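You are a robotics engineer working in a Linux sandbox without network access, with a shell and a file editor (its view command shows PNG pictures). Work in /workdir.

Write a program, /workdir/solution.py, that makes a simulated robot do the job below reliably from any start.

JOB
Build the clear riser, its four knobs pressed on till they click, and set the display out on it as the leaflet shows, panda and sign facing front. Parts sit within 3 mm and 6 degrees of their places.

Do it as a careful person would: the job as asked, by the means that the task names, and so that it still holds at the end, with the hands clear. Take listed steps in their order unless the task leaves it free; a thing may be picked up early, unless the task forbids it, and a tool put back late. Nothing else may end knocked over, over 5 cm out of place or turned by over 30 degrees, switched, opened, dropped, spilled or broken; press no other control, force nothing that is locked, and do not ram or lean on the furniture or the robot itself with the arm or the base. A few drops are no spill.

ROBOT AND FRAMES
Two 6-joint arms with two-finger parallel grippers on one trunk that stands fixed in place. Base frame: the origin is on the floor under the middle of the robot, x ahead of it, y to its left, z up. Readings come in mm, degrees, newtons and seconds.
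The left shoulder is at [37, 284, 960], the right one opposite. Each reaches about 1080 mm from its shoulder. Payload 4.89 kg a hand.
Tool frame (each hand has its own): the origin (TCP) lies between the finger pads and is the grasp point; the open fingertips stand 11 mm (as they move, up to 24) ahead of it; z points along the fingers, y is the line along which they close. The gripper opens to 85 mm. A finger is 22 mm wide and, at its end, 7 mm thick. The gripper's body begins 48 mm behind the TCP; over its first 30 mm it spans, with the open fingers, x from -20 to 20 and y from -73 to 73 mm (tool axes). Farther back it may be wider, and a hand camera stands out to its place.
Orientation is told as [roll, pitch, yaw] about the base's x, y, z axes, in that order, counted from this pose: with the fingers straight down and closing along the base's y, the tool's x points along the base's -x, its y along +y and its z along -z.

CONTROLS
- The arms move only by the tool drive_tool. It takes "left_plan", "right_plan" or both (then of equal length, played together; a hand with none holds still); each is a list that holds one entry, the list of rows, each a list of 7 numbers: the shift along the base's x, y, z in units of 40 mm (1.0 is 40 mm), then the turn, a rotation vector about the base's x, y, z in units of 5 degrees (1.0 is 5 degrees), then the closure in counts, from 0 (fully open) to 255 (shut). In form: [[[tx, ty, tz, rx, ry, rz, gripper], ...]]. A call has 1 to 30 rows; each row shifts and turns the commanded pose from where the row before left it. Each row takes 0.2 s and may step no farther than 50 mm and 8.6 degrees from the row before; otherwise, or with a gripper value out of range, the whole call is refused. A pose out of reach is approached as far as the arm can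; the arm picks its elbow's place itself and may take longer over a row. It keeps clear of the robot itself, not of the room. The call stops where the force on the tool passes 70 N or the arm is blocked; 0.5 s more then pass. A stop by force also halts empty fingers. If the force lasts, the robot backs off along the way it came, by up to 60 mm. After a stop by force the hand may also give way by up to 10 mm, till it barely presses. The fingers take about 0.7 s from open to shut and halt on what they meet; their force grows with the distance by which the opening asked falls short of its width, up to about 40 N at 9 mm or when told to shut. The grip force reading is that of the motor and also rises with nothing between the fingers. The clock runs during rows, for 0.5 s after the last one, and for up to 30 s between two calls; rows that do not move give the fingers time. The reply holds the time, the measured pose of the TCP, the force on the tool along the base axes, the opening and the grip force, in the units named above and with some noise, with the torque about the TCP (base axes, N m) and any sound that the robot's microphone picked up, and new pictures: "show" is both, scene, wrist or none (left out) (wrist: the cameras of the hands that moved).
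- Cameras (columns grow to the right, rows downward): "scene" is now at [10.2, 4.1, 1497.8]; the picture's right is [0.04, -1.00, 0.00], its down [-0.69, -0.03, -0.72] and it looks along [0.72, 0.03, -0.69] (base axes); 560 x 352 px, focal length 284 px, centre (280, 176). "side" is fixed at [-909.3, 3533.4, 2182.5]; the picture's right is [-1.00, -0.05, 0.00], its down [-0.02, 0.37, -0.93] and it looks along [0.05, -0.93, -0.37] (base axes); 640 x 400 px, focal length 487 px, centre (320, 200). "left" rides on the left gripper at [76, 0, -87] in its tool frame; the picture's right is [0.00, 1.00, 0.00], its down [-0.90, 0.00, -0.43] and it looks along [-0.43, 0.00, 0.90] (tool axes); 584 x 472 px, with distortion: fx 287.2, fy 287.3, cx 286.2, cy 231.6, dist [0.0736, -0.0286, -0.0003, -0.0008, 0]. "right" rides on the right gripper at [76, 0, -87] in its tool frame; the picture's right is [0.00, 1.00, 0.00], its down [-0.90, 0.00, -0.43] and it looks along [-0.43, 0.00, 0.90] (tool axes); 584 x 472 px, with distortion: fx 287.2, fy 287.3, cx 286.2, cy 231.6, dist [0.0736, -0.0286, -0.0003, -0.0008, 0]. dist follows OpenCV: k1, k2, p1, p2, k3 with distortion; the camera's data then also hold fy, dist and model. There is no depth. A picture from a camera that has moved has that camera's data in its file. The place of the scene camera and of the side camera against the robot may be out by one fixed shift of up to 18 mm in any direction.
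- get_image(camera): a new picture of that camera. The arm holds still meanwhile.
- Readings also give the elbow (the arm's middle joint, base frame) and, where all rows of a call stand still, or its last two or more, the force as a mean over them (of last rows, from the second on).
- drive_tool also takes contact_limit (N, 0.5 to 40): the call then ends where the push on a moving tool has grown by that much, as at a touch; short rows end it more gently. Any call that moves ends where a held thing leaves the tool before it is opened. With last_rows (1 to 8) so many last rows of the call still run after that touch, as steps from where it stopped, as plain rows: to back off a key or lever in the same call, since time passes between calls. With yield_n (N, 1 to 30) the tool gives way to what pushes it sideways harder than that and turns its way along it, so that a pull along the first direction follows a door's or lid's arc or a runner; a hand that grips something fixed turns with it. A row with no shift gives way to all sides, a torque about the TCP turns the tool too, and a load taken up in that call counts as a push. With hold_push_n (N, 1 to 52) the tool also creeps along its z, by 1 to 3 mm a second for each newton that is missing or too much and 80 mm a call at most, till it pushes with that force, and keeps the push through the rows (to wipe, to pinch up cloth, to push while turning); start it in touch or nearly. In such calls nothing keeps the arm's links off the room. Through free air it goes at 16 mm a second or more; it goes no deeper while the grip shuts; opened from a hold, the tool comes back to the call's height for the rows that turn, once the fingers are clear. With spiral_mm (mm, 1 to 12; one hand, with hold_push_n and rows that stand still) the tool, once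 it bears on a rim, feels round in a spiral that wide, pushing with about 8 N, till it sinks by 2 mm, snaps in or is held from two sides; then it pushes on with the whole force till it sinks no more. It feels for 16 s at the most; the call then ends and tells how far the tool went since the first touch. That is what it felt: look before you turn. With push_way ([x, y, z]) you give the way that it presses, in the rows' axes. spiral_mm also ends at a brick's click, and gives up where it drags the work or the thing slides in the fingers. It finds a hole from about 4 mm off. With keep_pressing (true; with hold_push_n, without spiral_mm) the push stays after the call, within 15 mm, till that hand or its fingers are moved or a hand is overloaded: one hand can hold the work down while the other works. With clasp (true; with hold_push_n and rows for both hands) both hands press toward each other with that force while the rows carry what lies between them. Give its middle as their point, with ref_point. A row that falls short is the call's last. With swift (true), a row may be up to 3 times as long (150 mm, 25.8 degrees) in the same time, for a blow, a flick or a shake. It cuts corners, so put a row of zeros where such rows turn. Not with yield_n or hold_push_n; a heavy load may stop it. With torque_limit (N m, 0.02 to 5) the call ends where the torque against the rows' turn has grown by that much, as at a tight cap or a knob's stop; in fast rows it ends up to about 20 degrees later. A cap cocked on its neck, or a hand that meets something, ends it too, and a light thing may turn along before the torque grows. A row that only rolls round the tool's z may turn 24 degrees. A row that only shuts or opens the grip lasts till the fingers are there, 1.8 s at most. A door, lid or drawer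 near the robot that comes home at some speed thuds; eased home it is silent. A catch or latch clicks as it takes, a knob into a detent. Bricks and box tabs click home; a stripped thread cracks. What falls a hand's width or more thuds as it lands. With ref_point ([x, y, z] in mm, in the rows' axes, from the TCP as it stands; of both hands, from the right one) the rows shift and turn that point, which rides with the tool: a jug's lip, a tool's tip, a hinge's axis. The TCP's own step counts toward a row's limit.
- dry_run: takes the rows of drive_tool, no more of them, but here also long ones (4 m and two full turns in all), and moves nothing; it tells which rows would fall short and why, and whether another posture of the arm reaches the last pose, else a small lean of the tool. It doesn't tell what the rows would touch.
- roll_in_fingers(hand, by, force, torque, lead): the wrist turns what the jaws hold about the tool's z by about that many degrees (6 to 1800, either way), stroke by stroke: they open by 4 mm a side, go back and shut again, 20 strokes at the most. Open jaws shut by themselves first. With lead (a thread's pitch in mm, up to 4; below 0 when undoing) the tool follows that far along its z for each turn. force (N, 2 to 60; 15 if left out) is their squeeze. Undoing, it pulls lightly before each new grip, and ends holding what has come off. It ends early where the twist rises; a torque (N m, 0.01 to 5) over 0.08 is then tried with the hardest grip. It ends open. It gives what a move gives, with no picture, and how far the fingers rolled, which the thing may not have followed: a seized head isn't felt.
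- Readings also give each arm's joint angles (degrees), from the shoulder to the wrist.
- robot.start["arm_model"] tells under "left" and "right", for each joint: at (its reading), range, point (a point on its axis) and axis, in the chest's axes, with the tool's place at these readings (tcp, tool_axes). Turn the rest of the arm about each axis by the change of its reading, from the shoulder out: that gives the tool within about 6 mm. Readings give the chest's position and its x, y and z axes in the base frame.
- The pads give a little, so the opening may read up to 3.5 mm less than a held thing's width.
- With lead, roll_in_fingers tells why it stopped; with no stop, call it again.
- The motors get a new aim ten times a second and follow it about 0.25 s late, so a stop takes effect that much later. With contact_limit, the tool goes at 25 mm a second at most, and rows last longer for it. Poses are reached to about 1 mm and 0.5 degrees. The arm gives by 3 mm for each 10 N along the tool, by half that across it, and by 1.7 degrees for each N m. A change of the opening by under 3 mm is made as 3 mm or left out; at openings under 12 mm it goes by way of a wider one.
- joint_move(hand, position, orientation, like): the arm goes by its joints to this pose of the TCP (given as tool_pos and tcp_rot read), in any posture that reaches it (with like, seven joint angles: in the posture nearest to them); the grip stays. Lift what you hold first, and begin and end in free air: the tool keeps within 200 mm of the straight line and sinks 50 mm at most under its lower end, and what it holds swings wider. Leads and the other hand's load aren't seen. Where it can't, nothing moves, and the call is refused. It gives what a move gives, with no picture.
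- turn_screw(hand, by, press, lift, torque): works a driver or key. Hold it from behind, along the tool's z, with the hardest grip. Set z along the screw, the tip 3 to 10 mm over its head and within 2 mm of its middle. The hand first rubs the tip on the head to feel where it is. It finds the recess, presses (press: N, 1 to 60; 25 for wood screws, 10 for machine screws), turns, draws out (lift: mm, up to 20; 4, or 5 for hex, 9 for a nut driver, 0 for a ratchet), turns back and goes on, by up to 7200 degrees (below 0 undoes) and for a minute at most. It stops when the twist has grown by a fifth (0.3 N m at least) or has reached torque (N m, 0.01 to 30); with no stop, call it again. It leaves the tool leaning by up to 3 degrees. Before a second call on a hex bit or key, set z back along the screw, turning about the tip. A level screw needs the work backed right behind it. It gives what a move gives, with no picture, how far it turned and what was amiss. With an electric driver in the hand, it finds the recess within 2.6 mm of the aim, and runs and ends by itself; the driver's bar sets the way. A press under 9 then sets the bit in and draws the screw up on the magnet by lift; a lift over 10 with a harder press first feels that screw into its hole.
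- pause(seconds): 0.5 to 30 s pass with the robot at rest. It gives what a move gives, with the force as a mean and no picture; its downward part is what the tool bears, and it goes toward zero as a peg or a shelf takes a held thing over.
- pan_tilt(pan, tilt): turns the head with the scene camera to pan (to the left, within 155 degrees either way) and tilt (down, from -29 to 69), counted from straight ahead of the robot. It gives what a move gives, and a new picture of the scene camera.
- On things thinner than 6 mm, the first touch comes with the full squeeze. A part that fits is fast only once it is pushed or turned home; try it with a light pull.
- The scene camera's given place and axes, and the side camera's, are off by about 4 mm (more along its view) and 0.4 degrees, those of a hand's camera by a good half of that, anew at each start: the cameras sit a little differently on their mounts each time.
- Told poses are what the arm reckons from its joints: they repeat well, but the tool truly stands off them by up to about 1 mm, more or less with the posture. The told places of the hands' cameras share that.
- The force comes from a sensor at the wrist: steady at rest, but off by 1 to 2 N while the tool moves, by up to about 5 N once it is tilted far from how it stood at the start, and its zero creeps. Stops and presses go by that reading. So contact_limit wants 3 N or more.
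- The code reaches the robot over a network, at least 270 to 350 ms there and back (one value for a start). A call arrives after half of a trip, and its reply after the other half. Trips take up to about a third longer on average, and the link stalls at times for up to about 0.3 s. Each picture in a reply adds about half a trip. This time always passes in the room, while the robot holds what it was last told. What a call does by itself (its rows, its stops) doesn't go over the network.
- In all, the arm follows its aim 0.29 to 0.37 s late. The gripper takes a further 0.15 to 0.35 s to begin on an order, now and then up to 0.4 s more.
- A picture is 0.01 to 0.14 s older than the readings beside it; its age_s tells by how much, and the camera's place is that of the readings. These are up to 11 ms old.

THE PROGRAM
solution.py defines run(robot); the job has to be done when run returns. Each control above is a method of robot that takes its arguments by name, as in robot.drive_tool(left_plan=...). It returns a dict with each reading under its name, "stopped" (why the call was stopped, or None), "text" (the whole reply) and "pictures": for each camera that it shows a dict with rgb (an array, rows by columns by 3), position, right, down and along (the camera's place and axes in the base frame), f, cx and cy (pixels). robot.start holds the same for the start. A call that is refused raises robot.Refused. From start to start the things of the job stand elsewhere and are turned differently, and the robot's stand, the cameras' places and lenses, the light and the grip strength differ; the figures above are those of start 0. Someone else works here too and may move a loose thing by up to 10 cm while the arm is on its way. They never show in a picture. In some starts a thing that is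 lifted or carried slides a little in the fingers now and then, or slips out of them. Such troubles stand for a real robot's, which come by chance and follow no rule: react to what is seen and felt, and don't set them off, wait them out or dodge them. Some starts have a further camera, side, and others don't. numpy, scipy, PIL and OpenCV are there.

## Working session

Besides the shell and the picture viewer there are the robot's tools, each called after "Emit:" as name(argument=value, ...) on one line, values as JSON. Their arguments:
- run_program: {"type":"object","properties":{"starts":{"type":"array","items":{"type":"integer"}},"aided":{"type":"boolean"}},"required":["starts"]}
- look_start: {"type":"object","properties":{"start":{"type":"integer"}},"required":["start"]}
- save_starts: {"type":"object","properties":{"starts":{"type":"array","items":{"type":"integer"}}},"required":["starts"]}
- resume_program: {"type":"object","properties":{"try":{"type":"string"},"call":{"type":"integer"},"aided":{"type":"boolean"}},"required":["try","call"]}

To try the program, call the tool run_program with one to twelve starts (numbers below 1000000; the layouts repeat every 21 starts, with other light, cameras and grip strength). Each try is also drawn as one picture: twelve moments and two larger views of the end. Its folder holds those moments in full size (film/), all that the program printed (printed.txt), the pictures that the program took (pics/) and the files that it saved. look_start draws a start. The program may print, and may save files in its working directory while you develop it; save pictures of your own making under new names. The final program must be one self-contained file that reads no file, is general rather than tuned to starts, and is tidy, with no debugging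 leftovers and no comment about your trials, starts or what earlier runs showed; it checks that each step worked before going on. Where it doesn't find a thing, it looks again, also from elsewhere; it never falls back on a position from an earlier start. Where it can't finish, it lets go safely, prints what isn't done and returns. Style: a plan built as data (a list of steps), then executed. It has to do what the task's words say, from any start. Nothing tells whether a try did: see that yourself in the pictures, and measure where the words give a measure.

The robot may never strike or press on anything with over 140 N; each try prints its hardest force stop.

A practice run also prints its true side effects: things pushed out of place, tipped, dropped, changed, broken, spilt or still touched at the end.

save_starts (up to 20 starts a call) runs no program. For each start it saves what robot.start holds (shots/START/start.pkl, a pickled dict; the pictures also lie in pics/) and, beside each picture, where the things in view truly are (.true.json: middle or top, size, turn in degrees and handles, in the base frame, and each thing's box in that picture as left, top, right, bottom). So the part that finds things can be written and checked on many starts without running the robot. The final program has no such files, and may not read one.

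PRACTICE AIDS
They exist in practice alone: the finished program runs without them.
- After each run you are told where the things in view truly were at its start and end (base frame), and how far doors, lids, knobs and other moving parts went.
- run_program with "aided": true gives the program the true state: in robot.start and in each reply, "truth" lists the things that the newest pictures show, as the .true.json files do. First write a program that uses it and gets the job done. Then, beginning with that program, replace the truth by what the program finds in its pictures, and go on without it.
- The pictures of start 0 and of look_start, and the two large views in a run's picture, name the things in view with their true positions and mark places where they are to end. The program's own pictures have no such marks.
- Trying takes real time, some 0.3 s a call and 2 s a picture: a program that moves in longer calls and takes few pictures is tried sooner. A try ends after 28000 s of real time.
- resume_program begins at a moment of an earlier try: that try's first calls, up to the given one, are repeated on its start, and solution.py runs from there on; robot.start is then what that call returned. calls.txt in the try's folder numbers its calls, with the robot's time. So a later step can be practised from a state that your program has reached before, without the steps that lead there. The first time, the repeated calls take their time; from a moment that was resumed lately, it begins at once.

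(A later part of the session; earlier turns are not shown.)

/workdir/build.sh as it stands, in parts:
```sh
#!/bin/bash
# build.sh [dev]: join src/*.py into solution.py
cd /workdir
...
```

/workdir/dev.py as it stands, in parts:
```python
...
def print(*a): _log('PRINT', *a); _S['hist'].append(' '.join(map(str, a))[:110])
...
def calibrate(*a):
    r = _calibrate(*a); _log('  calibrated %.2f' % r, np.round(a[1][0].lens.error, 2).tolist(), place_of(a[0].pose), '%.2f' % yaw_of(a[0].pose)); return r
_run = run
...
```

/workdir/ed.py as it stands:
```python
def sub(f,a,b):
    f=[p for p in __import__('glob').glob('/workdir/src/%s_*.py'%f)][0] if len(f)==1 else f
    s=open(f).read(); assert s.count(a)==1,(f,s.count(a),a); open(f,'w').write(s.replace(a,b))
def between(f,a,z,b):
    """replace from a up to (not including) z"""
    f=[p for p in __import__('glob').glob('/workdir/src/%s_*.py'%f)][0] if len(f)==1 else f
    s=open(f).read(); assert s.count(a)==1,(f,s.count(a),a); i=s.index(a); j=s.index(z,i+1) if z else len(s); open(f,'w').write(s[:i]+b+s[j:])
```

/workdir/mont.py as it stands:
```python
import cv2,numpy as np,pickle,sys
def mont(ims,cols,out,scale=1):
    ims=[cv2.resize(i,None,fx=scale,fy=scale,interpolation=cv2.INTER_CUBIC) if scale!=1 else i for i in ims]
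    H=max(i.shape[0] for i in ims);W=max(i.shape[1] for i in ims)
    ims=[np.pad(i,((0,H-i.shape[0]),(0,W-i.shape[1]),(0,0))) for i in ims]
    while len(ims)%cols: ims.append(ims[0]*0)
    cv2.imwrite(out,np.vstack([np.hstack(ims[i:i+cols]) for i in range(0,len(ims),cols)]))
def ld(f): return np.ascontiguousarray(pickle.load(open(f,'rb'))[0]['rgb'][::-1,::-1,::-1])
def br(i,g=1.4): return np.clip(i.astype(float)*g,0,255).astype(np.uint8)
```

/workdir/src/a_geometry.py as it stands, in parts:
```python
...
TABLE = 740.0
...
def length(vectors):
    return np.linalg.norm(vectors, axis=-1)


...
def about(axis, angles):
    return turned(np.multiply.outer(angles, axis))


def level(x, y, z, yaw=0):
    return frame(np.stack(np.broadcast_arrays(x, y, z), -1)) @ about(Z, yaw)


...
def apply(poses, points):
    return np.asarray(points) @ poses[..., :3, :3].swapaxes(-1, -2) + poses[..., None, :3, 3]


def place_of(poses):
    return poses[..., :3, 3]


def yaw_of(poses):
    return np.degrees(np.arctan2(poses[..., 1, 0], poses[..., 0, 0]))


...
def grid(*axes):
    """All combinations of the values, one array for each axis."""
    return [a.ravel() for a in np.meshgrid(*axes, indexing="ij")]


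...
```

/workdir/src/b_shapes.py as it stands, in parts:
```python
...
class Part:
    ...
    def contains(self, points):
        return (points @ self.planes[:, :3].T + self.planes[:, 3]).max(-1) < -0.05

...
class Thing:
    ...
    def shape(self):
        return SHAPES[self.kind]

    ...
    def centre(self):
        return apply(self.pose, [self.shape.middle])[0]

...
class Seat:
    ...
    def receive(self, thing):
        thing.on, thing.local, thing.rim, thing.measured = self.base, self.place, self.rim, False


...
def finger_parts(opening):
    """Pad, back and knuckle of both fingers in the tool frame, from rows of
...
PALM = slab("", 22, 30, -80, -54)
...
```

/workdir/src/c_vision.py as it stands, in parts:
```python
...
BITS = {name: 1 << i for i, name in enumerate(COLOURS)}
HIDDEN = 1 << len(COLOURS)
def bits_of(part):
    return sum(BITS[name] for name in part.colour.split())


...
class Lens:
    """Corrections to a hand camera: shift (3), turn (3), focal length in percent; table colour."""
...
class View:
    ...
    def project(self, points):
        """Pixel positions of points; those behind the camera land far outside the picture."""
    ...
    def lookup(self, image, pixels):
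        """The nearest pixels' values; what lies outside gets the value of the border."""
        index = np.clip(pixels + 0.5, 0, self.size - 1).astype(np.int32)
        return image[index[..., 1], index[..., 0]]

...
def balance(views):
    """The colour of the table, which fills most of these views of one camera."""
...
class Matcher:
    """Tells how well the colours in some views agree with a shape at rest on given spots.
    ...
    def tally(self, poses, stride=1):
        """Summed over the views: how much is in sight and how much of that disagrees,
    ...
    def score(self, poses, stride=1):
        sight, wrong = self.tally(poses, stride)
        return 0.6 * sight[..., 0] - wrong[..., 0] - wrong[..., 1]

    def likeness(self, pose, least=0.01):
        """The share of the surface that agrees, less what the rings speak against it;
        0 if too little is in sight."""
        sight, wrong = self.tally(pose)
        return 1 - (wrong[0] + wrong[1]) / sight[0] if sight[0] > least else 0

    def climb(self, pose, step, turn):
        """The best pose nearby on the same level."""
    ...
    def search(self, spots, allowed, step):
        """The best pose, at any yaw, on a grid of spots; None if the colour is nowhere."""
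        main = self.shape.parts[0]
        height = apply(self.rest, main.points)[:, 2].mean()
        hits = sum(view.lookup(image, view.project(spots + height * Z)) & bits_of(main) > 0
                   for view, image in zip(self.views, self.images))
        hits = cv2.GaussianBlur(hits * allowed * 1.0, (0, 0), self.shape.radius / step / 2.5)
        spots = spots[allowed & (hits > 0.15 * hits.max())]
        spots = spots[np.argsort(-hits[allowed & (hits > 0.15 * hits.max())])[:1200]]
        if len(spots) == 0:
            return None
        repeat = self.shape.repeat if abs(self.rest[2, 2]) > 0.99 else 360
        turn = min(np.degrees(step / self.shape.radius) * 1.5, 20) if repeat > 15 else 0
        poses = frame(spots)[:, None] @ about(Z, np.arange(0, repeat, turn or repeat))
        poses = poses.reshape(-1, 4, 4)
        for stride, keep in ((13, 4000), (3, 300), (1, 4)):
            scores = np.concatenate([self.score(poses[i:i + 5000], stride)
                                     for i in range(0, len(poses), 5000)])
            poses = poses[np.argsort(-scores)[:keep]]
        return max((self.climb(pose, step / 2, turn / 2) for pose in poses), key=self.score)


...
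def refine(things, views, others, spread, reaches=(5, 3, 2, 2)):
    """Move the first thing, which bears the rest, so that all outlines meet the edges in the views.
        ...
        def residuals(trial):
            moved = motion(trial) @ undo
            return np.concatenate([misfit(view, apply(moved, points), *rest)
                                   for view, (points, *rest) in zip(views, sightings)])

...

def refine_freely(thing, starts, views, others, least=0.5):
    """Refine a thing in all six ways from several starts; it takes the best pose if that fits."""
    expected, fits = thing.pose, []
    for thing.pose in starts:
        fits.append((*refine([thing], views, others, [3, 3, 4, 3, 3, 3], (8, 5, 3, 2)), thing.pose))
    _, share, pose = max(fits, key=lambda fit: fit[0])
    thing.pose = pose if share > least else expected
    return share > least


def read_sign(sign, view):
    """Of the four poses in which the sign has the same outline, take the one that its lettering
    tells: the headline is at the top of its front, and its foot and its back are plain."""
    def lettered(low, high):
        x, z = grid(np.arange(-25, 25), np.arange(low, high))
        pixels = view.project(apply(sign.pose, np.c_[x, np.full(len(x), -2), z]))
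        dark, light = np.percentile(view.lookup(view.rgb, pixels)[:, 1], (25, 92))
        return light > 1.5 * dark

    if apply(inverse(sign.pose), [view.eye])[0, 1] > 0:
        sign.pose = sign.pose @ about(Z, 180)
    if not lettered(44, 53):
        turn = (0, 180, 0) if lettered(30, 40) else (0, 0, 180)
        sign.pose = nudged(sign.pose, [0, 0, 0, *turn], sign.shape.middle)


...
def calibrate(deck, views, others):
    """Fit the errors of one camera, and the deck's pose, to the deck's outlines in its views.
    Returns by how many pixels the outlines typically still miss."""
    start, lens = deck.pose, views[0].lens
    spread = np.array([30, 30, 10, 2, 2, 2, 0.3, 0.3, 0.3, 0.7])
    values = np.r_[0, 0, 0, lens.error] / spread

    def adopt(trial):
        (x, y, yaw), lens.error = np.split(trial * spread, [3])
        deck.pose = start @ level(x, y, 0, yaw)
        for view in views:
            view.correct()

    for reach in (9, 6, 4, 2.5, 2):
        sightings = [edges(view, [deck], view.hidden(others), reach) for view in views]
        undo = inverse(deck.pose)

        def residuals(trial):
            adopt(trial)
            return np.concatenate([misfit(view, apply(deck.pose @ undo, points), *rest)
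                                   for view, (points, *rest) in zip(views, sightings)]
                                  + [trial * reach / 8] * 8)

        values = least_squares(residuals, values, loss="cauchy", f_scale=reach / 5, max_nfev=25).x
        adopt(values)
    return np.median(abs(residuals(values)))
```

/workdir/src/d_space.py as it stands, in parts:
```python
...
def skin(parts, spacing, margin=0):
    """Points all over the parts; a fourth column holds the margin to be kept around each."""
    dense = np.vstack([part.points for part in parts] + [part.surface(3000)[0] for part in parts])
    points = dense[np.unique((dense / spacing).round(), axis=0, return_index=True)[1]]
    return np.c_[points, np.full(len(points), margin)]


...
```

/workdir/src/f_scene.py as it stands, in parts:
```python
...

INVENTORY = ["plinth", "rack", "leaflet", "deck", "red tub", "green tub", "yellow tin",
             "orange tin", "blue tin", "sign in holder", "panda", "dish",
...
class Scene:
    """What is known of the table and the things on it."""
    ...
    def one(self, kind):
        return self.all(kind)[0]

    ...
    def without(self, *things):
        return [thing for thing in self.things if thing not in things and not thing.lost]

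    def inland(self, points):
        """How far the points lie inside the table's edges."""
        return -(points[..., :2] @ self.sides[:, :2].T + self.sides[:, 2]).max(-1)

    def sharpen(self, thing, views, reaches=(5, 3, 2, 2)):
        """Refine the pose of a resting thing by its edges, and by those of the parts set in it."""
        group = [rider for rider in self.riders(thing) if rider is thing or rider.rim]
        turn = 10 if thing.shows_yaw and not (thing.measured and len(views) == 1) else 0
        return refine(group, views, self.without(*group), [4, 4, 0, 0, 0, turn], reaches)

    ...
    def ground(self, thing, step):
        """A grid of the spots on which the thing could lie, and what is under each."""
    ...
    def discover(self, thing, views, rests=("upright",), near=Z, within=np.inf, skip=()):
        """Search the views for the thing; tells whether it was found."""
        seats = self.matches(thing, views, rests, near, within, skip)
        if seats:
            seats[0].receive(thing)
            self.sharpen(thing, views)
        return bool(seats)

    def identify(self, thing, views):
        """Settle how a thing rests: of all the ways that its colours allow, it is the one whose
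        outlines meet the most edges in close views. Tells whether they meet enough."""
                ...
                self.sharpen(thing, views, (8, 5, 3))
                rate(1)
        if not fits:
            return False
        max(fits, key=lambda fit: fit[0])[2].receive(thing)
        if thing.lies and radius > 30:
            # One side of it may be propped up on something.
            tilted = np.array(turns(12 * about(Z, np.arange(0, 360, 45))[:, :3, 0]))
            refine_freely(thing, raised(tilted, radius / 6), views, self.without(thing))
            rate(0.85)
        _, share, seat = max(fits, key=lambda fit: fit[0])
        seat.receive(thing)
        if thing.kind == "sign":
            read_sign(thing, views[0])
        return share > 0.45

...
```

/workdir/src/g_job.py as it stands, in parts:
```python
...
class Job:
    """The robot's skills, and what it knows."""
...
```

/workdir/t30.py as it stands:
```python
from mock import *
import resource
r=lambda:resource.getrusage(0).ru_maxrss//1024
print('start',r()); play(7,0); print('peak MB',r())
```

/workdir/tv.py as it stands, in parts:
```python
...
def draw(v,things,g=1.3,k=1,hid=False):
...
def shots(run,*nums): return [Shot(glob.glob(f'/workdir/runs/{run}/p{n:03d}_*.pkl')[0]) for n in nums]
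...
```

View /workdir/v/a.png

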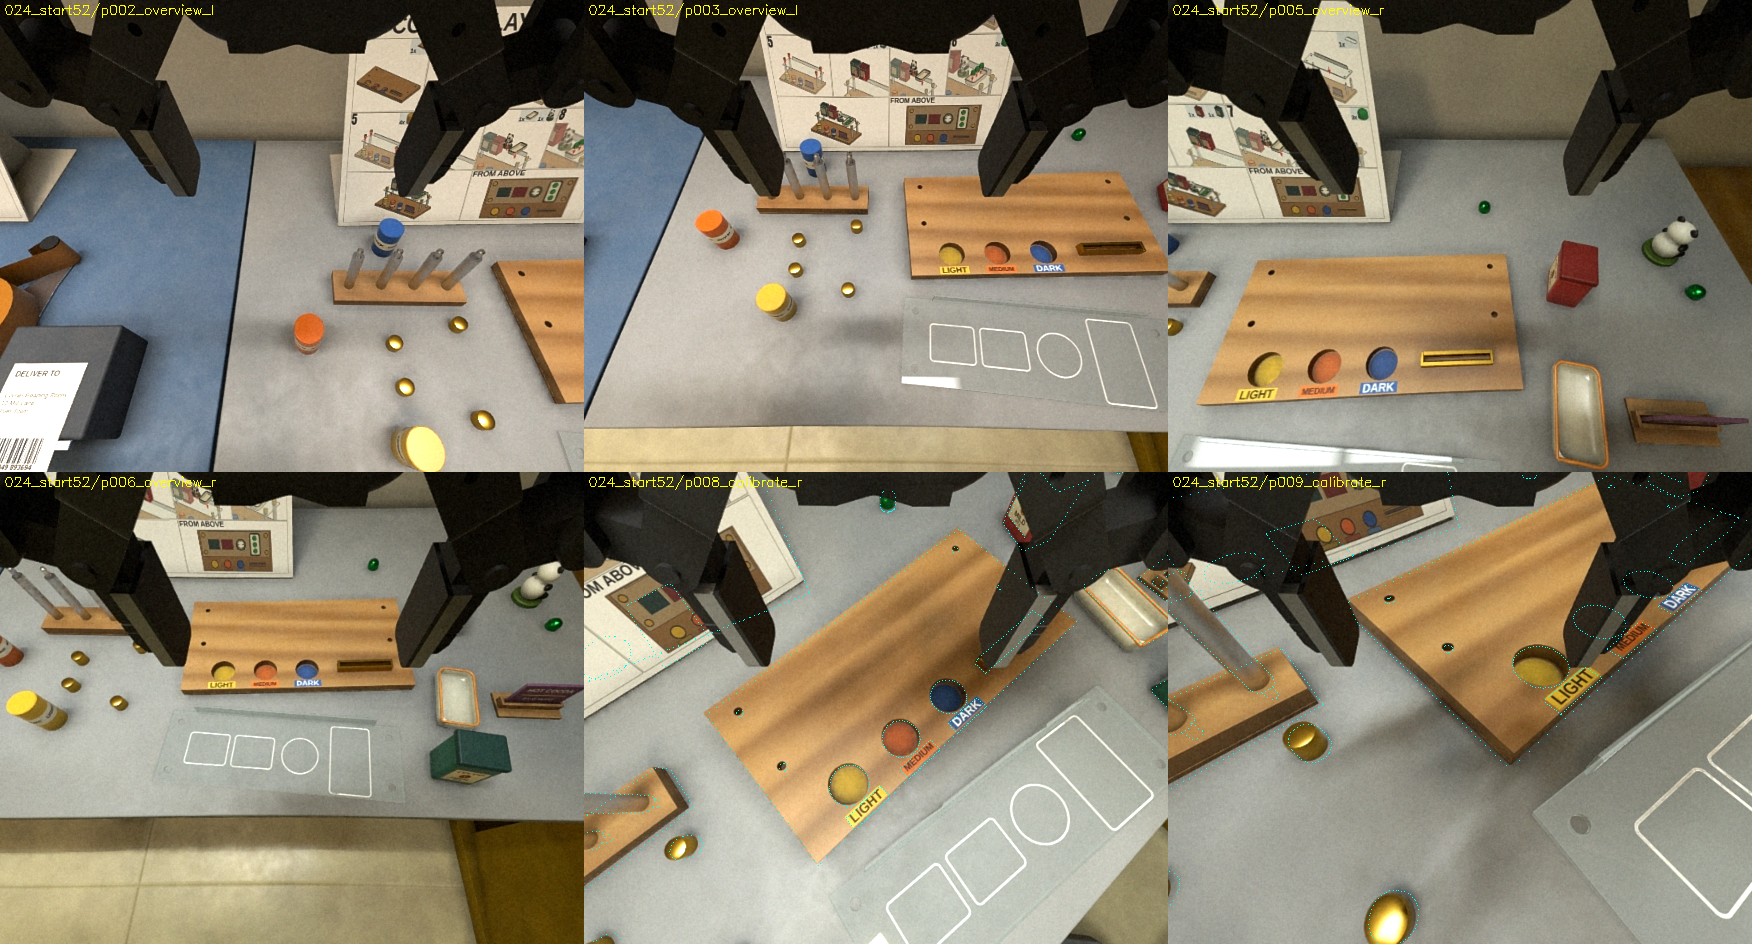

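```bash
cd /workdir && python - <<'E'
from ed import *
between('d','    knuckles = apply(poses, skin(','    return about(Z, np.arange(0, 360, shape.repeat))','''    knuckles = skin(finger_parts(handle.width - 3)[4:] + [PALM], 5)[:, :3]
    keep[keep] = [not any(solid.contains(apply(pose, knuckles)).any() for solid in shape.solids)
                  for pose in poses[keep]]
''')
E
time python t30.py
cat > t32.py <<'E'
"""survey regression over saved runs"""
from tv import *
def views(run):
    S=shots(run,1,2,3,4,5,6); V=[s.view for s in S]
    for vs in (V[:3],V[3:]):
        g=balance(vs)
        for v in vs: v.lens.grey=g
    return S,V
def survey(run):
    S,V=views(run); j=Job.__new__(Job); j.scene=sc=Scene(); j.hands={1:None,-1:None}
    class H: pass
    it=iter((V[:3],V[3:])); j.hands={1:H(),-1:H()}
    for h in j.hands.values(): h.lens=Lens()
    j.overview=lambda side: next(it)
    j.survey(); return S,V,sc
if __name__=='__main__':
  seen=set(); runs=sys.argv[1:]
  if not runs:
    for d in sorted(glob.glob('runs/01[5-9]_start*')+glob.glob('runs/02*_start*'))[::-1]:
        n=int(d.split('start')[1])
        if n not in seen and glob.glob(d+'/p006_overview*') and glob.glob(d+'/p001_overview*'): seen.add(n); runs.append(d[5:])
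    runs.sort(key=lambda r:int(r.split('start')[1])%21)
  for run in runs:
    S,V,sc=survey(run); T=[o for s in S for o in s.truth]; msg=[]
    for t in sc.things:
        nm={'sign in holder':'sign','rack':'block'}.get(t.kind,t.kind).split()[-1]; c=[o for o in T if nm in o['name']]
        if t.lost: msg.append('LOST '+t.kind); continue
        if c and t.kind not in('leaflet','knob'):
            e=min(length(o['centre'][:2]-t.centre[:2]) for o in c)
            if e>9: msg.append('%s off %.0f'%(t.kind,e))
    l=sc.one('leaflet'); m=Matcher(l,V,sc.things[:2],'upright'); d=sc.one('deck'); md=Matcher(d,V,sc.things[:3],'upright')
    print(int(run.split('start')[1])%21,run,'leaflet',l.pose[:2,3].round(),round(yaw_of(l.pose)),'like %.2f'%m.likeness(l.pose),'deck like %.2f score %.2f'%(md.likeness(d.pose),md.score(d.pose)),[ (o['centre'],o['yaw']) for o in T if 'leaf' in o['name']][:1],msg,flush=True)
E
time python t32.py
```

```text
start 95
7 0 ok 20  28s
peak MB 193
0 022_start0 leaflet [1067.  248.] -92 like 0.84 deck like 0.91 score 1.28 [] []
0 017_start21 leaflet [1069.  247.] -90 like 0.81 deck like 0.94 score 1.36 [] []
1 017_start1 leaflet [1025.  281.] -89 like 0.79 deck like 0.69 score 0.69 [] []
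2 023_start23 leaflet [1052.  256.] -84 like 0.84 deck like 0.82 score 0.96 [] []
2 022_start2 leaflet [1050.  259.] -84 like 0.85 deck like 0.75 score 0.82 [] []
3 024_start45 leaflet [1051.  203.] -90 like 0.80 deck like 0.70 score 0.71 [] []
3 016_start3 leaflet [1049.  201.] -92 like 0.82 deck like 0.83 score 0.98 [] []
4 017_start4 leaflet [1057.  446.] -86 like 0.83 deck like 0.87 score 1.07 [] []
5 024_start47 leaflet [1066.  257.] -89 like 0.83 deck like 0.72 score 0.74 [] []
6 024_start48 leaflet [1025.  332.] -90 like 0.82 deck like 0.65 score 0.58 [] []
6 023_start27 leaflet [1026.  335.] -88 like 0.81 deck like 0.90 score 1.15 [] []
6 022_start6 leaflet [1028.  328.] -88 like 0.82 deck like 0.71 score 0.72 [] []
7 024_start49 leaflet [1035.  226.] -81 like 0.86 deck like 1.00 score 1.33 [] []
7 022_start7 leaflet [1039.  224.] -81 like 0.83 deck like 0.92 score 1.16 [] []
8 024_start50 leaflet [1045.  343.] -90 like 0.80 deck like 0.73 score 0.77 [] []
8 023_start8 leaflet [1046.  337.] -90 like 0.80 deck like 0.90 score 1.13 [] []
9 022_start9 leaflet [1073.  313.] -88 like 0.79 deck like 0.92 score 1.29 [] []
10 024_start52 leaflet [1086.  142.] -102 like 0.77 deck like 0.54 score 0.09 [] ['deck off 504']
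10 022_start10 leaflet [1073.  154.] -95 like 0.78 deck like 0.76 score 0.83 [] []
11 024_start53 leaflet [1043.  372.] -91 like 0.82 deck like 0.96 score 1.28 [] []
11 023_start11 leaflet [1041.  374.] -90 like 0.84 deck like 0.95 score 1.27 [] []
12 024_start54 leaflet [1077.  313.] -88 like 0.81 deck like 0.93 score 1.26 [] []
12 023_start12 leaflet [1080.  316.] -86 like 0.84 deck like 0.93 score 1.23 [] []
13 024_start55 leaflet [1033.  362.] -81 like 0.84 deck like 0.96 score 1.30 [] []
13 021_start13 leaflet [1032.  361.] -81 like 0.86 deck like 0.89 score 1.14 [] []
14 017_start14 leaflet [1047.  365.] -92 like 0.79 deck like 0.65 score 0.57 [] []
15 024_start57 leaflet [1067.  338.] -89 like 0.80 deck like 0.76 score 0.85 [] []
15 023_start15 leaflet [1059.  343.] -91 like 0.82 deck like 0.96 score 1.34 [] []
16 021_start16 leaflet [1034.  279.] -95 like 0.85 deck like 0.96 score 1.29 [] []
17 024_start59 leaflet [1042.  270.] -91 like 0.81 deck like 0.72 score 0.73 [] []
17 023_start17 leaflet [1046.  280.] -90 like 0.82 deck like 0.80 score 0.90 [] []
18 017_start18 leaflet [1034.  444.] -94 like 0.84 deck like 0.81 score 1.21 [] []
19 024_start61 leaflet [1053.  248.] -95 like 0.85 deck like 0.91 score 1.19 [] []
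19 023_start19 leaflet [1051.  257.] -96 like 0.86 deck like 0.94 score 1.25 [] []
real	0m28.176s
user	0m35.976s
sys	0m0.498s

real	3m42.360s
user	5m23.934s
sys	0m3.422s
```

```bash
cd /workdir && cat > t33.py <<'E'
from t32 import *
S,V,sc=survey('024_start52'); d=sc.one('deck'); m=Matcher(d,V,sc.things[:3],'upright')
p=m.climb(level(679,-59,TABLE,-94),3,2); print(place_of(p),yaw_of(p),m.score(p),m.likeness(p),m.tally(p))
spots,_=sc.ground(d,5); main=d.shape.parts[0]
hits=sum(v.lookup(im,v.project(spots+4.5*Z))&bits_of(main)>0 for v,im in zip(m.views,m.images))*(sc.inland(spots)>8)
b=cv2.GaussianBlur(hits*1.,(0,0),d.shape.radius/5/2.5); i=np.unravel_index(length(spots-place_of(p)).argmin(),b.shape); print(b[i],b.max(),(b>b[i]).sum())
ims=[cv2.resize(np.uint8(np.dstack([hits*60,hits*60,np.uint8(b/b.max()*255)]).clip(0,255))[::-1,::-1],(584,472))]
for v,im in list(zip(V,m.images))[1:]:
    a=draw(v,sc.things[:3]); a[::-1,::-1][im&BITS['line']>0]=(0,0,255); a[::-1,::-1][im==HIDDEN]//=3; ims.append(a)
mont(ims,3,'v/a.png')
E
python t33.py
```

```text
[678.4 -56.7 740. ] -94.5 1.3118165680473366 0.972664397848282 (array([2.3, 0. ]), array([0.1, 0. ]))
0.24633812712216643 0.3758684074795093 1351
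```

View /workdir/v/a.png

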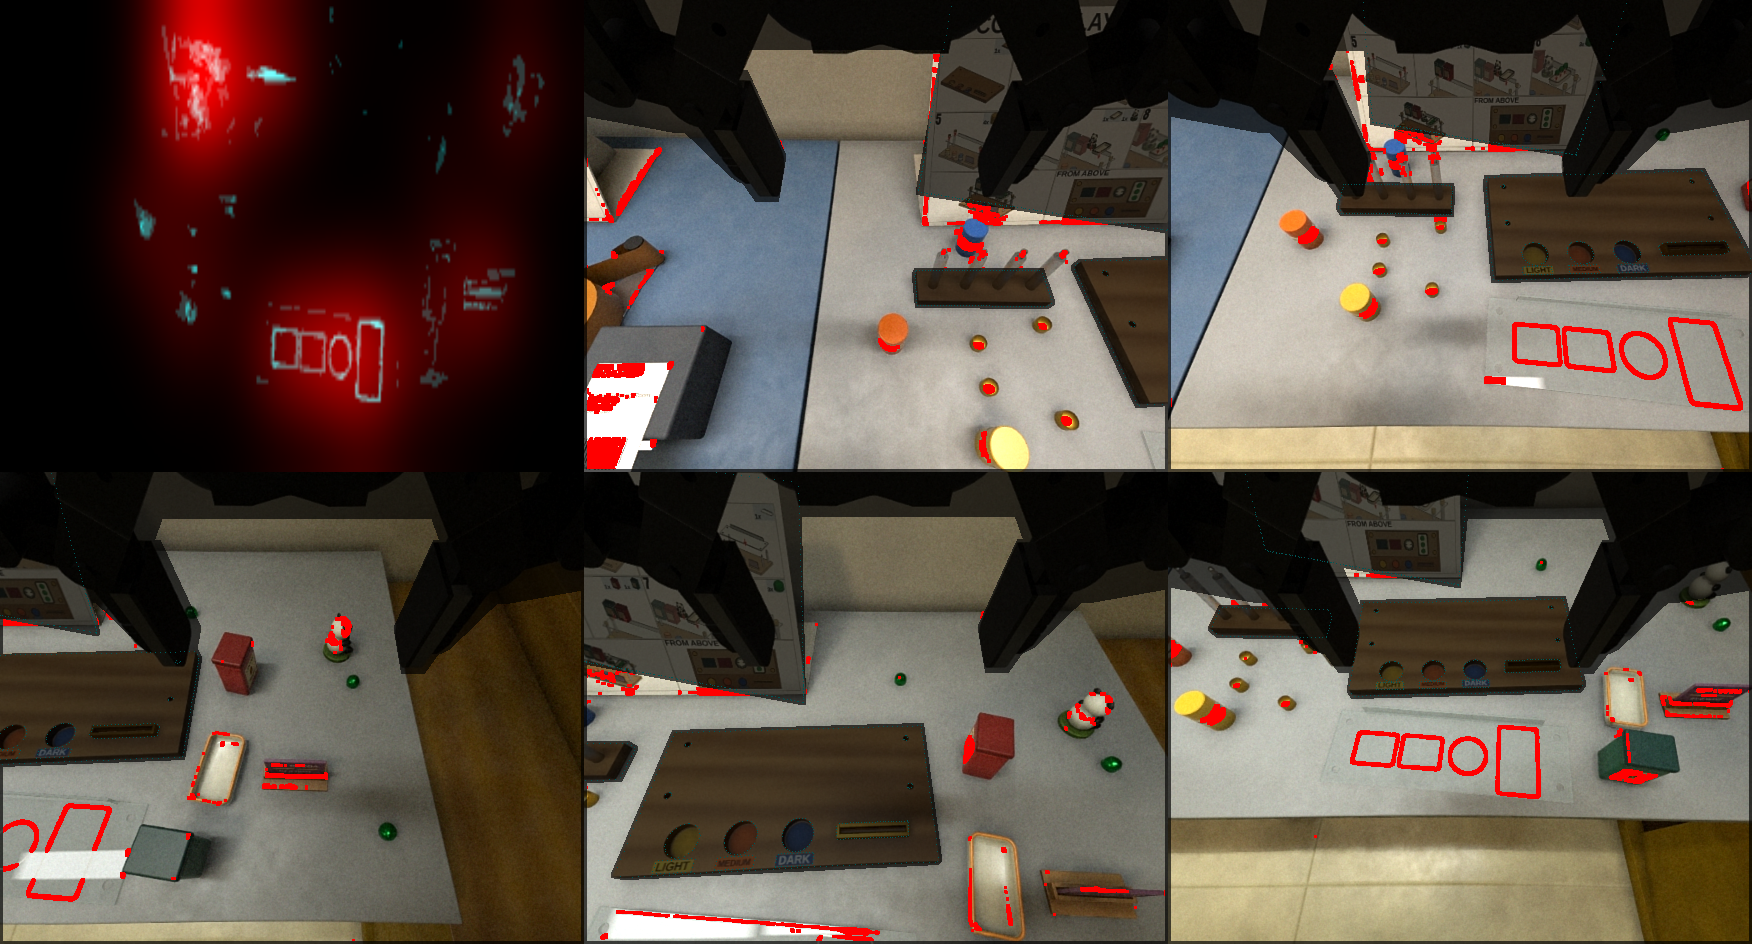

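```bash
cd /workdir && cat > t34.py <<'E'
from t32 import *
seen=set(); runs=[]
for d in sorted(glob.glob('runs/01[5-9]_start*')+glob.glob('runs/02*_start*'))[::-1]:
    n=int(d.split('start')[1])
    if n not in seen and glob.glob(d+'/p006_overview*') and glob.glob(d+'/p001_overview*') and glob.glob(d+'/p023*'): seen.add(n); runs.append(d[5:])
runs.sort(key=lambda r:int(r.split('start')[1])%21); IM=[]
for run in runs:
    S,V=views(run); s=shots(run,7)[0]; sc=s.scene; l=sc.one('leaflet'); p0=l.pose; others=[t for t in sc.without(l) if t.kind!='deck']
    fits=[]; t0=time.time()
    n0=refine([l],V,others,[.01,.01,0,0,0,.01],(2,))
    for dy,yaw in product((-15,0,15),(-12,-6,0,6,12)):
        l.pose=p0@level(0,dy,0,yaw); fits.append((*refine([l],V,others,[15,15,0,0,0,10],(10,6,3,2)),l.pose))
    fits.sort(key=lambda f:-f[0]); l.pose=fits[0][2]
    print(int(run.split('start')[1])%21,run,p0[:2,3].round(),round(yaw_of(p0)),n0[0],'|',[(f[0],*f[2][:2,3].round().astype(int).tolist(),round(yaw_of(f[2]))) for f in fits[:1]],[int(f[0]) for f in fits[:8]],'%.2f'%fits[0][1],'%.1fs'%(time.time()-t0),flush=True)
    IM.append(cv2.resize(draw(V[2],[l],k=1)[:260],None,fx=.6,fy=.6,interpolation=cv2.INTER_AREA))
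mont(IM,5,'v/a.png')
E
python t34.py
```

```text
0 022_start0 [1067.  248.] -92 240 | [(np.int64(269), 1067, 260, -92)] [269, 266, 256, 255, 255, 254, 254, 237] 0.57 2.0s
0 017_start21 [1068.  248.] -90 191 | [(np.int64(282), 1063, 260, -93)] [282, 275, 271, 271, 270, 269, 214, 213] 0.59 2.0s
1 017_start1 [1025.  281.] -88 212 | [(np.int64(294), 1024, 291, -89)] [294, 291, 290, 288, 286, 162, 159, 158] 0.68 2.0s
2 023_start23 [1052.  256.] -84 367 | [(np.int64(367), 1052, 256, -84)] [367, 367, 366, 366, 365, 364, 363, 363] 0.80 1.8s
2 022_start2 [1050.  259.] -84 345 | [(np.int64(345), 1050, 259, -84)] [345, 343, 342, 342, 341, 341, 341, 340] 0.75 1.9s
3 024_start45 [1051.  203.] -90 151 | [(np.int64(349), 1047, 216, -92)] [349, 349, 348, 347, 347, 345, 185, 173] 0.74 2.0s
3 016_start3 [1049.  201.] -92 205 | [(np.int64(280), 1051, 214, -92)] [280, 273, 271, 264, 263, 244, 243, 240] 0.59 2.1s
4 017_start4 [1057.  447.] -87 190 | [(np.int64(201), 1056, 454, -87)] [201, 201, 198, 198, 196, 180, 155, 154] 0.54 2.0s
5 024_start47 [1066.  257.] -89 385 | [(np.int64(395), 1066, 257, -89)] [395, 393, 391, 390, 390, 390, 390, 389] 0.86 2.0s
6 024_start48 [1025.  332.] -90 229 | [(np.int64(244), 1022, 331, -90)] [244, 242, 241, 240, 231, 231, 222, 207] 0.54 2.0s
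6 023_start27 [1026.  335.] -88 215 | [(np.int64(295), 1021, 335, -90)] [295, 291, 290, 288, 282, 258, 221, 220] 0.66 2.0s
6 022_start6 [1028.  328.] -88 237 | [(np.int64(288), 1021, 329, -90)] [288, 288, 288, 287, 277, 236, 236, 233] 0.64 2.1s
7 024_start49 [1035.  226.] -81 315 | [(np.int64(316), 1035, 226, -81)] [316, 314, 312, 312, 312, 311, 309, 213] 0.68 2.0s
7 022_start7 [1039.  224.] -81 245 | [(np.int64(253), 1040, 224, -80)] [253, 249, 249, 249, 249, 248, 247, 247] 0.55 2.0s
8 024_start50 [1045.  343.] -90 313 | [(np.int64(316), 1045, 343, -90)] [316, 314, 313, 313, 313, 313, 313, 313] 0.79 1.9s
8 023_start8 [1046.  337.] -90 273 | [(np.int64(253), 1046, 337, -90)] [253, 253, 252, 251, 250, 247, 189, 188] 0.62 1.9s
9 022_start9 [1073.  313.] -88 137 | [(np.int64(193), 1074, 323, -88)] [193, 191, 183, 182, 176, 174, 173, 172] 0.45 1.9s
10 022_start10 [1073.  154.] -95 174 | [(np.int64(242), 1058, 144, -89)] [242, 238, 234, 192, 176, 175, 173, 173] 0.48 2.0s
11 024_start53 [1043.  372.] -91 251 | [(np.int64(250), 1043, 367, -91)] [250, 250, 249, 247, 246, 245, 194, 187] 0.64 1.9s
11 023_start11 [1041.  374.] -90 277 | [(np.int64(298), 1041, 367, -90)] [298, 297, 297, 297, 297, 296, 276, 202] 0.76 1.9s
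12 024_start54 [1077.  313.] -88 326 | [(np.int64(347), 1076, 325, -88)] [347, 346, 345, 345, 344, 344, 208, 199] 0.80 1.8s
12 023_start12 [1080.  316.] -86 161 | [(np.int64(339), 1077, 327, -88)] [339, 339, 339, 337, 337, 194, 179, 177] 0.79 1.9s
13 024_start55 [1033.  362.] -81 278 | [(np.int64(280), 1033, 362, -81)] [280, 279, 277, 277, 276, 276, 275, 225] 0.64 1.8s
13 021_start13 [1032.  361.] -81 302 | [(np.int64(298), 1032, 361, -81)] [298, 298, 297, 296, 295, 294, 290, 288] 0.67 1.8s
14 017_start14 [1048.  365.] -92 168 | [(np.int64(212), 1041, 367, -93)] [212, 211, 182, 178, 174, 173, 158, 157] 0.53 1.8s
15 024_start57 [1067.  338.] -89 185 | [(np.int64(284), 1061, 338, -91)] [284, 284, 283, 283, 283, 283, 189, 184] 0.71 1.8s
15 023_start15 [1059.  343.] -91 290 | [(np.int64(290), 1059, 343, -91)] [290, 290, 289, 289, 288, 288, 287, 287] 0.75 1.8s
16 021_start16 [1034.  279.] -95 254 | [(np.int64(293), 1034, 275, -95)] [293, 292, 291, 291, 290, 289, 288, 233] 0.65 1.9s
17 024_start59 [1042.  270.] -91 183 | [(np.int64(259), 1039, 283, -92)] [259, 258, 245, 240, 232, 199, 196, 195] 0.57 1.9s
17 023_start17 [1046.  280.] -90 185 | [(np.int64(337), 1040, 281, -92)] [337, 336, 336, 336, 335, 335, 198, 195] 0.75 1.9s
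18 017_start18 [1034.  444.] -94 238 | [(np.int64(259), 1035, 454, -94)] [259, 259, 258, 257, 250, 249, 150, 147] 0.71 1.9s
19 024_start61 [1053.  248.] -95 166 | [(np.int64(359), 1053, 260, -97)] [359, 356, 356, 355, 355, 355, 354, 244] 0.75 2.0s
19 023_start19 [1051.  257.] -96 351 | [(np.int64(358), 1051, 257, -96)] [358, 357, 357, 357, 356, 355, 355, 354] 0.74 2.0s
```

```bash
cd /workdir && python - <<'E'
from ed import *
between('c','def refine_freely(','def read_sign','''def best_fit(thing, starts, views, others, least=0.5, spread=(3, 3, 4, 3, 3, 3)):
    """Refine a thing from several starts; it takes the best pose if that fits well enough."""
    expected, fits = thing.pose, []
    for thing.pose in starts:
        fits.append((*refine([thing], views, others, spread, (8, 5, 3, 2)), thing.pose))
    _, share, pose = max(fits, key=lambda fit: fit[0])
    thing.pose = pose if share > least else expected
    return share > least


''')
import re,glob
for f in glob.glob('src/*.py')+glob.glob('t*.py'):
    s=open(f).read()
    if 'refine_freely' in s: open(f,'w').write(s.replace('refine_freely','best_fit'))
sub('f','''            seats[0].receive(thing)
            self.sharpen(thing, views)
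''','''            seats[0].receive(thing)
            self.sharpen(thing, views)
        if seats and thing.kind == "leaflet":       # its drawings make the colours a rough guide
            starts = thing.pose @ level(*grid(0, (-15, 0, 15), 0, range(-12, 13, 6)))
            best_fit(thing, starts, views, self.without(thing), 0.3, (15, 15, 0, 0, 0, 10))
''')
between('f','INVENTORY = ','FLOORS','''INVENTORY = ["plinth", "rack", "leaflet", "red tub", "green tub", "yellow tin", "orange tin",
             "blue tin", "sign in holder", "panda", "dish", *["truffle"] * 3, *["knob"] * 4, "deck"]
''')
sub('c','''    Returns by how many pixels the outlines typically still miss."""''','''    Returns how many points of the outlines then lie on an edge."""''')
sub('c','return np.median(abs(residuals(values)))','return (abs(residuals(values)) < 0.5).sum()')
sub('c','''        spots = spots[allowed & (hits > 0.15 * hits.max())]
        spots = spots[np.argsort(-hits[allowed & (hits > 0.15 * hits.max())])[:1200]]
''','''        likely = allowed & (hits > 0.15 * hits.max())
        spots = spots[likely][np.argsort(-hits[likely])[:2000]]
''')
sub('dev.py',"'  calibrated %.2f'","'  calibrated %d'")
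E
cat > t35.py <<'E'
from tv import *
for run in ['024_start52','024_start48','024_start45','024_start47','024_start50','024_start59','024_start57','017_start14','017_start1','022_start6']:
  for r in (range(7,15),range(15,23)):
    S=shots(run,*r); sc=S[0].scene; V=[s.view for s in S]; L=V[0].lens
    for v in V: v.lens=L
    d=sc.one('deck'); sc.sharpen(d,V,(12,8,5)); print(run,calibrate(d,V,sc.without(d)),end='; ')
  print()
E
python t35.py; time python t32.py
```

```text
024_start52 147; 024_start52 166; 
024_start48 2323; 024_start48 2066; 
024_start45 2148; 024_start45 2196; 
024_start47 2315; 024_start47 2156; 
024_start50 2367; 024_start50 2270; 
024_start59 2333; 024_start59 2207; 
024_start57 2275; 024_start57 2281; 
017_start14 2359; 017_start14 2247; 
017_start1 2255; 017_start1 2172; 
022_start6 2373; 022_start6 2183; 
0 022_start0 leaflet [1068.  262.] -93 like 0.83 deck like 0.91 score 1.28 [] []
0 017_start21 leaflet [1063.  262.] -94 like 0.84 deck like 0.94 score 1.36 [] []
1 017_start1 leaflet [1024.  291.] -89 like 0.78 deck like 0.69 score 0.69 [] []
2 023_start23 leaflet [1052.  256.] -84 like 0.84 deck like 0.82 score 0.96 [] []
2 022_start2 leaflet [1050.  259.] -84 like 0.85 deck like 0.75 score 0.82 [] []
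3 024_start45 leaflet [1047.  216.] -92 like 0.80 deck like 0.70 score 0.71 [] []
3 016_start3 leaflet [1051.  214.] -92 like 0.83 deck like 0.83 score 0.98 [] []
4 017_start4 leaflet [1057.  454.] -87 like 0.83 deck like 0.87 score 1.07 [] []
5 024_start47 leaflet [1066.  257.] -89 like 0.83 deck like 0.72 score 0.74 [] []
6 024_start48 leaflet [1022.  331.] -90 like 0.79 deck like 0.65 score 0.58 [] []
6 023_start27 leaflet [1021.  335.] -90 like 0.82 deck like 0.90 score 1.15 [] []
6 022_start6 leaflet [1022.  329.] -90 like 0.81 deck like 0.71 score 0.72 [] []
7 024_start49 leaflet [1035.  226.] -81 like 0.86 deck like 1.00 score 1.33 [] []
7 022_start7 leaflet [1041.  223.] -80 like 0.85 deck like 0.92 score 1.16 [] []
8 024_start50 leaflet [1045.  343.] -90 like 0.80 deck like 0.73 score 0.77 [] []
8 023_start8 leaflet [1046.  337.] -90 like 0.80 deck like 0.90 score 1.13 [] []
9 022_start9 leaflet [1068.  322.] -89 like 0.79 deck like 0.92 score 1.29 [] []
10 024_start52 leaflet [1065.  146.] -92 like 0.79 deck like 0.96 score 1.27 [] []
10 022_start10 leaflet [1058.  144.] -89 like 0.78 deck like 0.76 score 0.83 [] []
11 024_start53 leaflet [1043.  367.] -91 like 0.82 deck like 0.96 score 1.28 [] []
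11 023_start11 leaflet [1041.  367.] -90 like 0.82 deck like 0.95 score 1.27 [] []
12 024_start54 leaflet [1076.  325.] -88 like 0.83 deck like 0.93 score 1.26 [] []
12 023_start12 leaflet [1077.  327.] -88 like 0.84 deck like 0.93 score 1.23 [] []
13 024_start55 leaflet [1033.  362.] -81 like 0.84 deck like 0.96 score 1.30 [] []
13 021_start13 leaflet [1032.  361.] -81 like 0.86 deck like 0.89 score 1.14 [] []
14 017_start14 leaflet [1042.  372.] -95 like 0.80 deck like 0.65 score 0.57 [] []
15 024_start57 leaflet [1061.  338.] -91 like 0.81 deck like 0.76 score 0.85 [] []
15 023_start15 leaflet [1059.  343.] -91 like 0.83 deck like 0.96 score 1.34 [] []
16 021_start16 leaflet [1033.  275.] -95 like 0.85 deck like 0.96 score 1.29 [] []
17 024_start59 leaflet [1039.  283.] -92 like 0.80 deck like 0.72 score 0.73 [] []
17 023_start17 leaflet [1040.  281.] -92 like 0.83 deck like 0.80 score 0.90 [] []
18 017_start18 leaflet [1035.  454.] -94 like 0.82 deck like 0.81 score 1.21 [] []
19 024_start61 leaflet [1053.  260.] -97 like 0.82 deck like 0.91 score 1.19 [] []
19 023_start19 leaflet [1051.  257.] -96 like 0.85 deck like 0.94 score 1.25 [] []
real	4m40.636s
user	6m45.698s
sys	0m4.880s
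```

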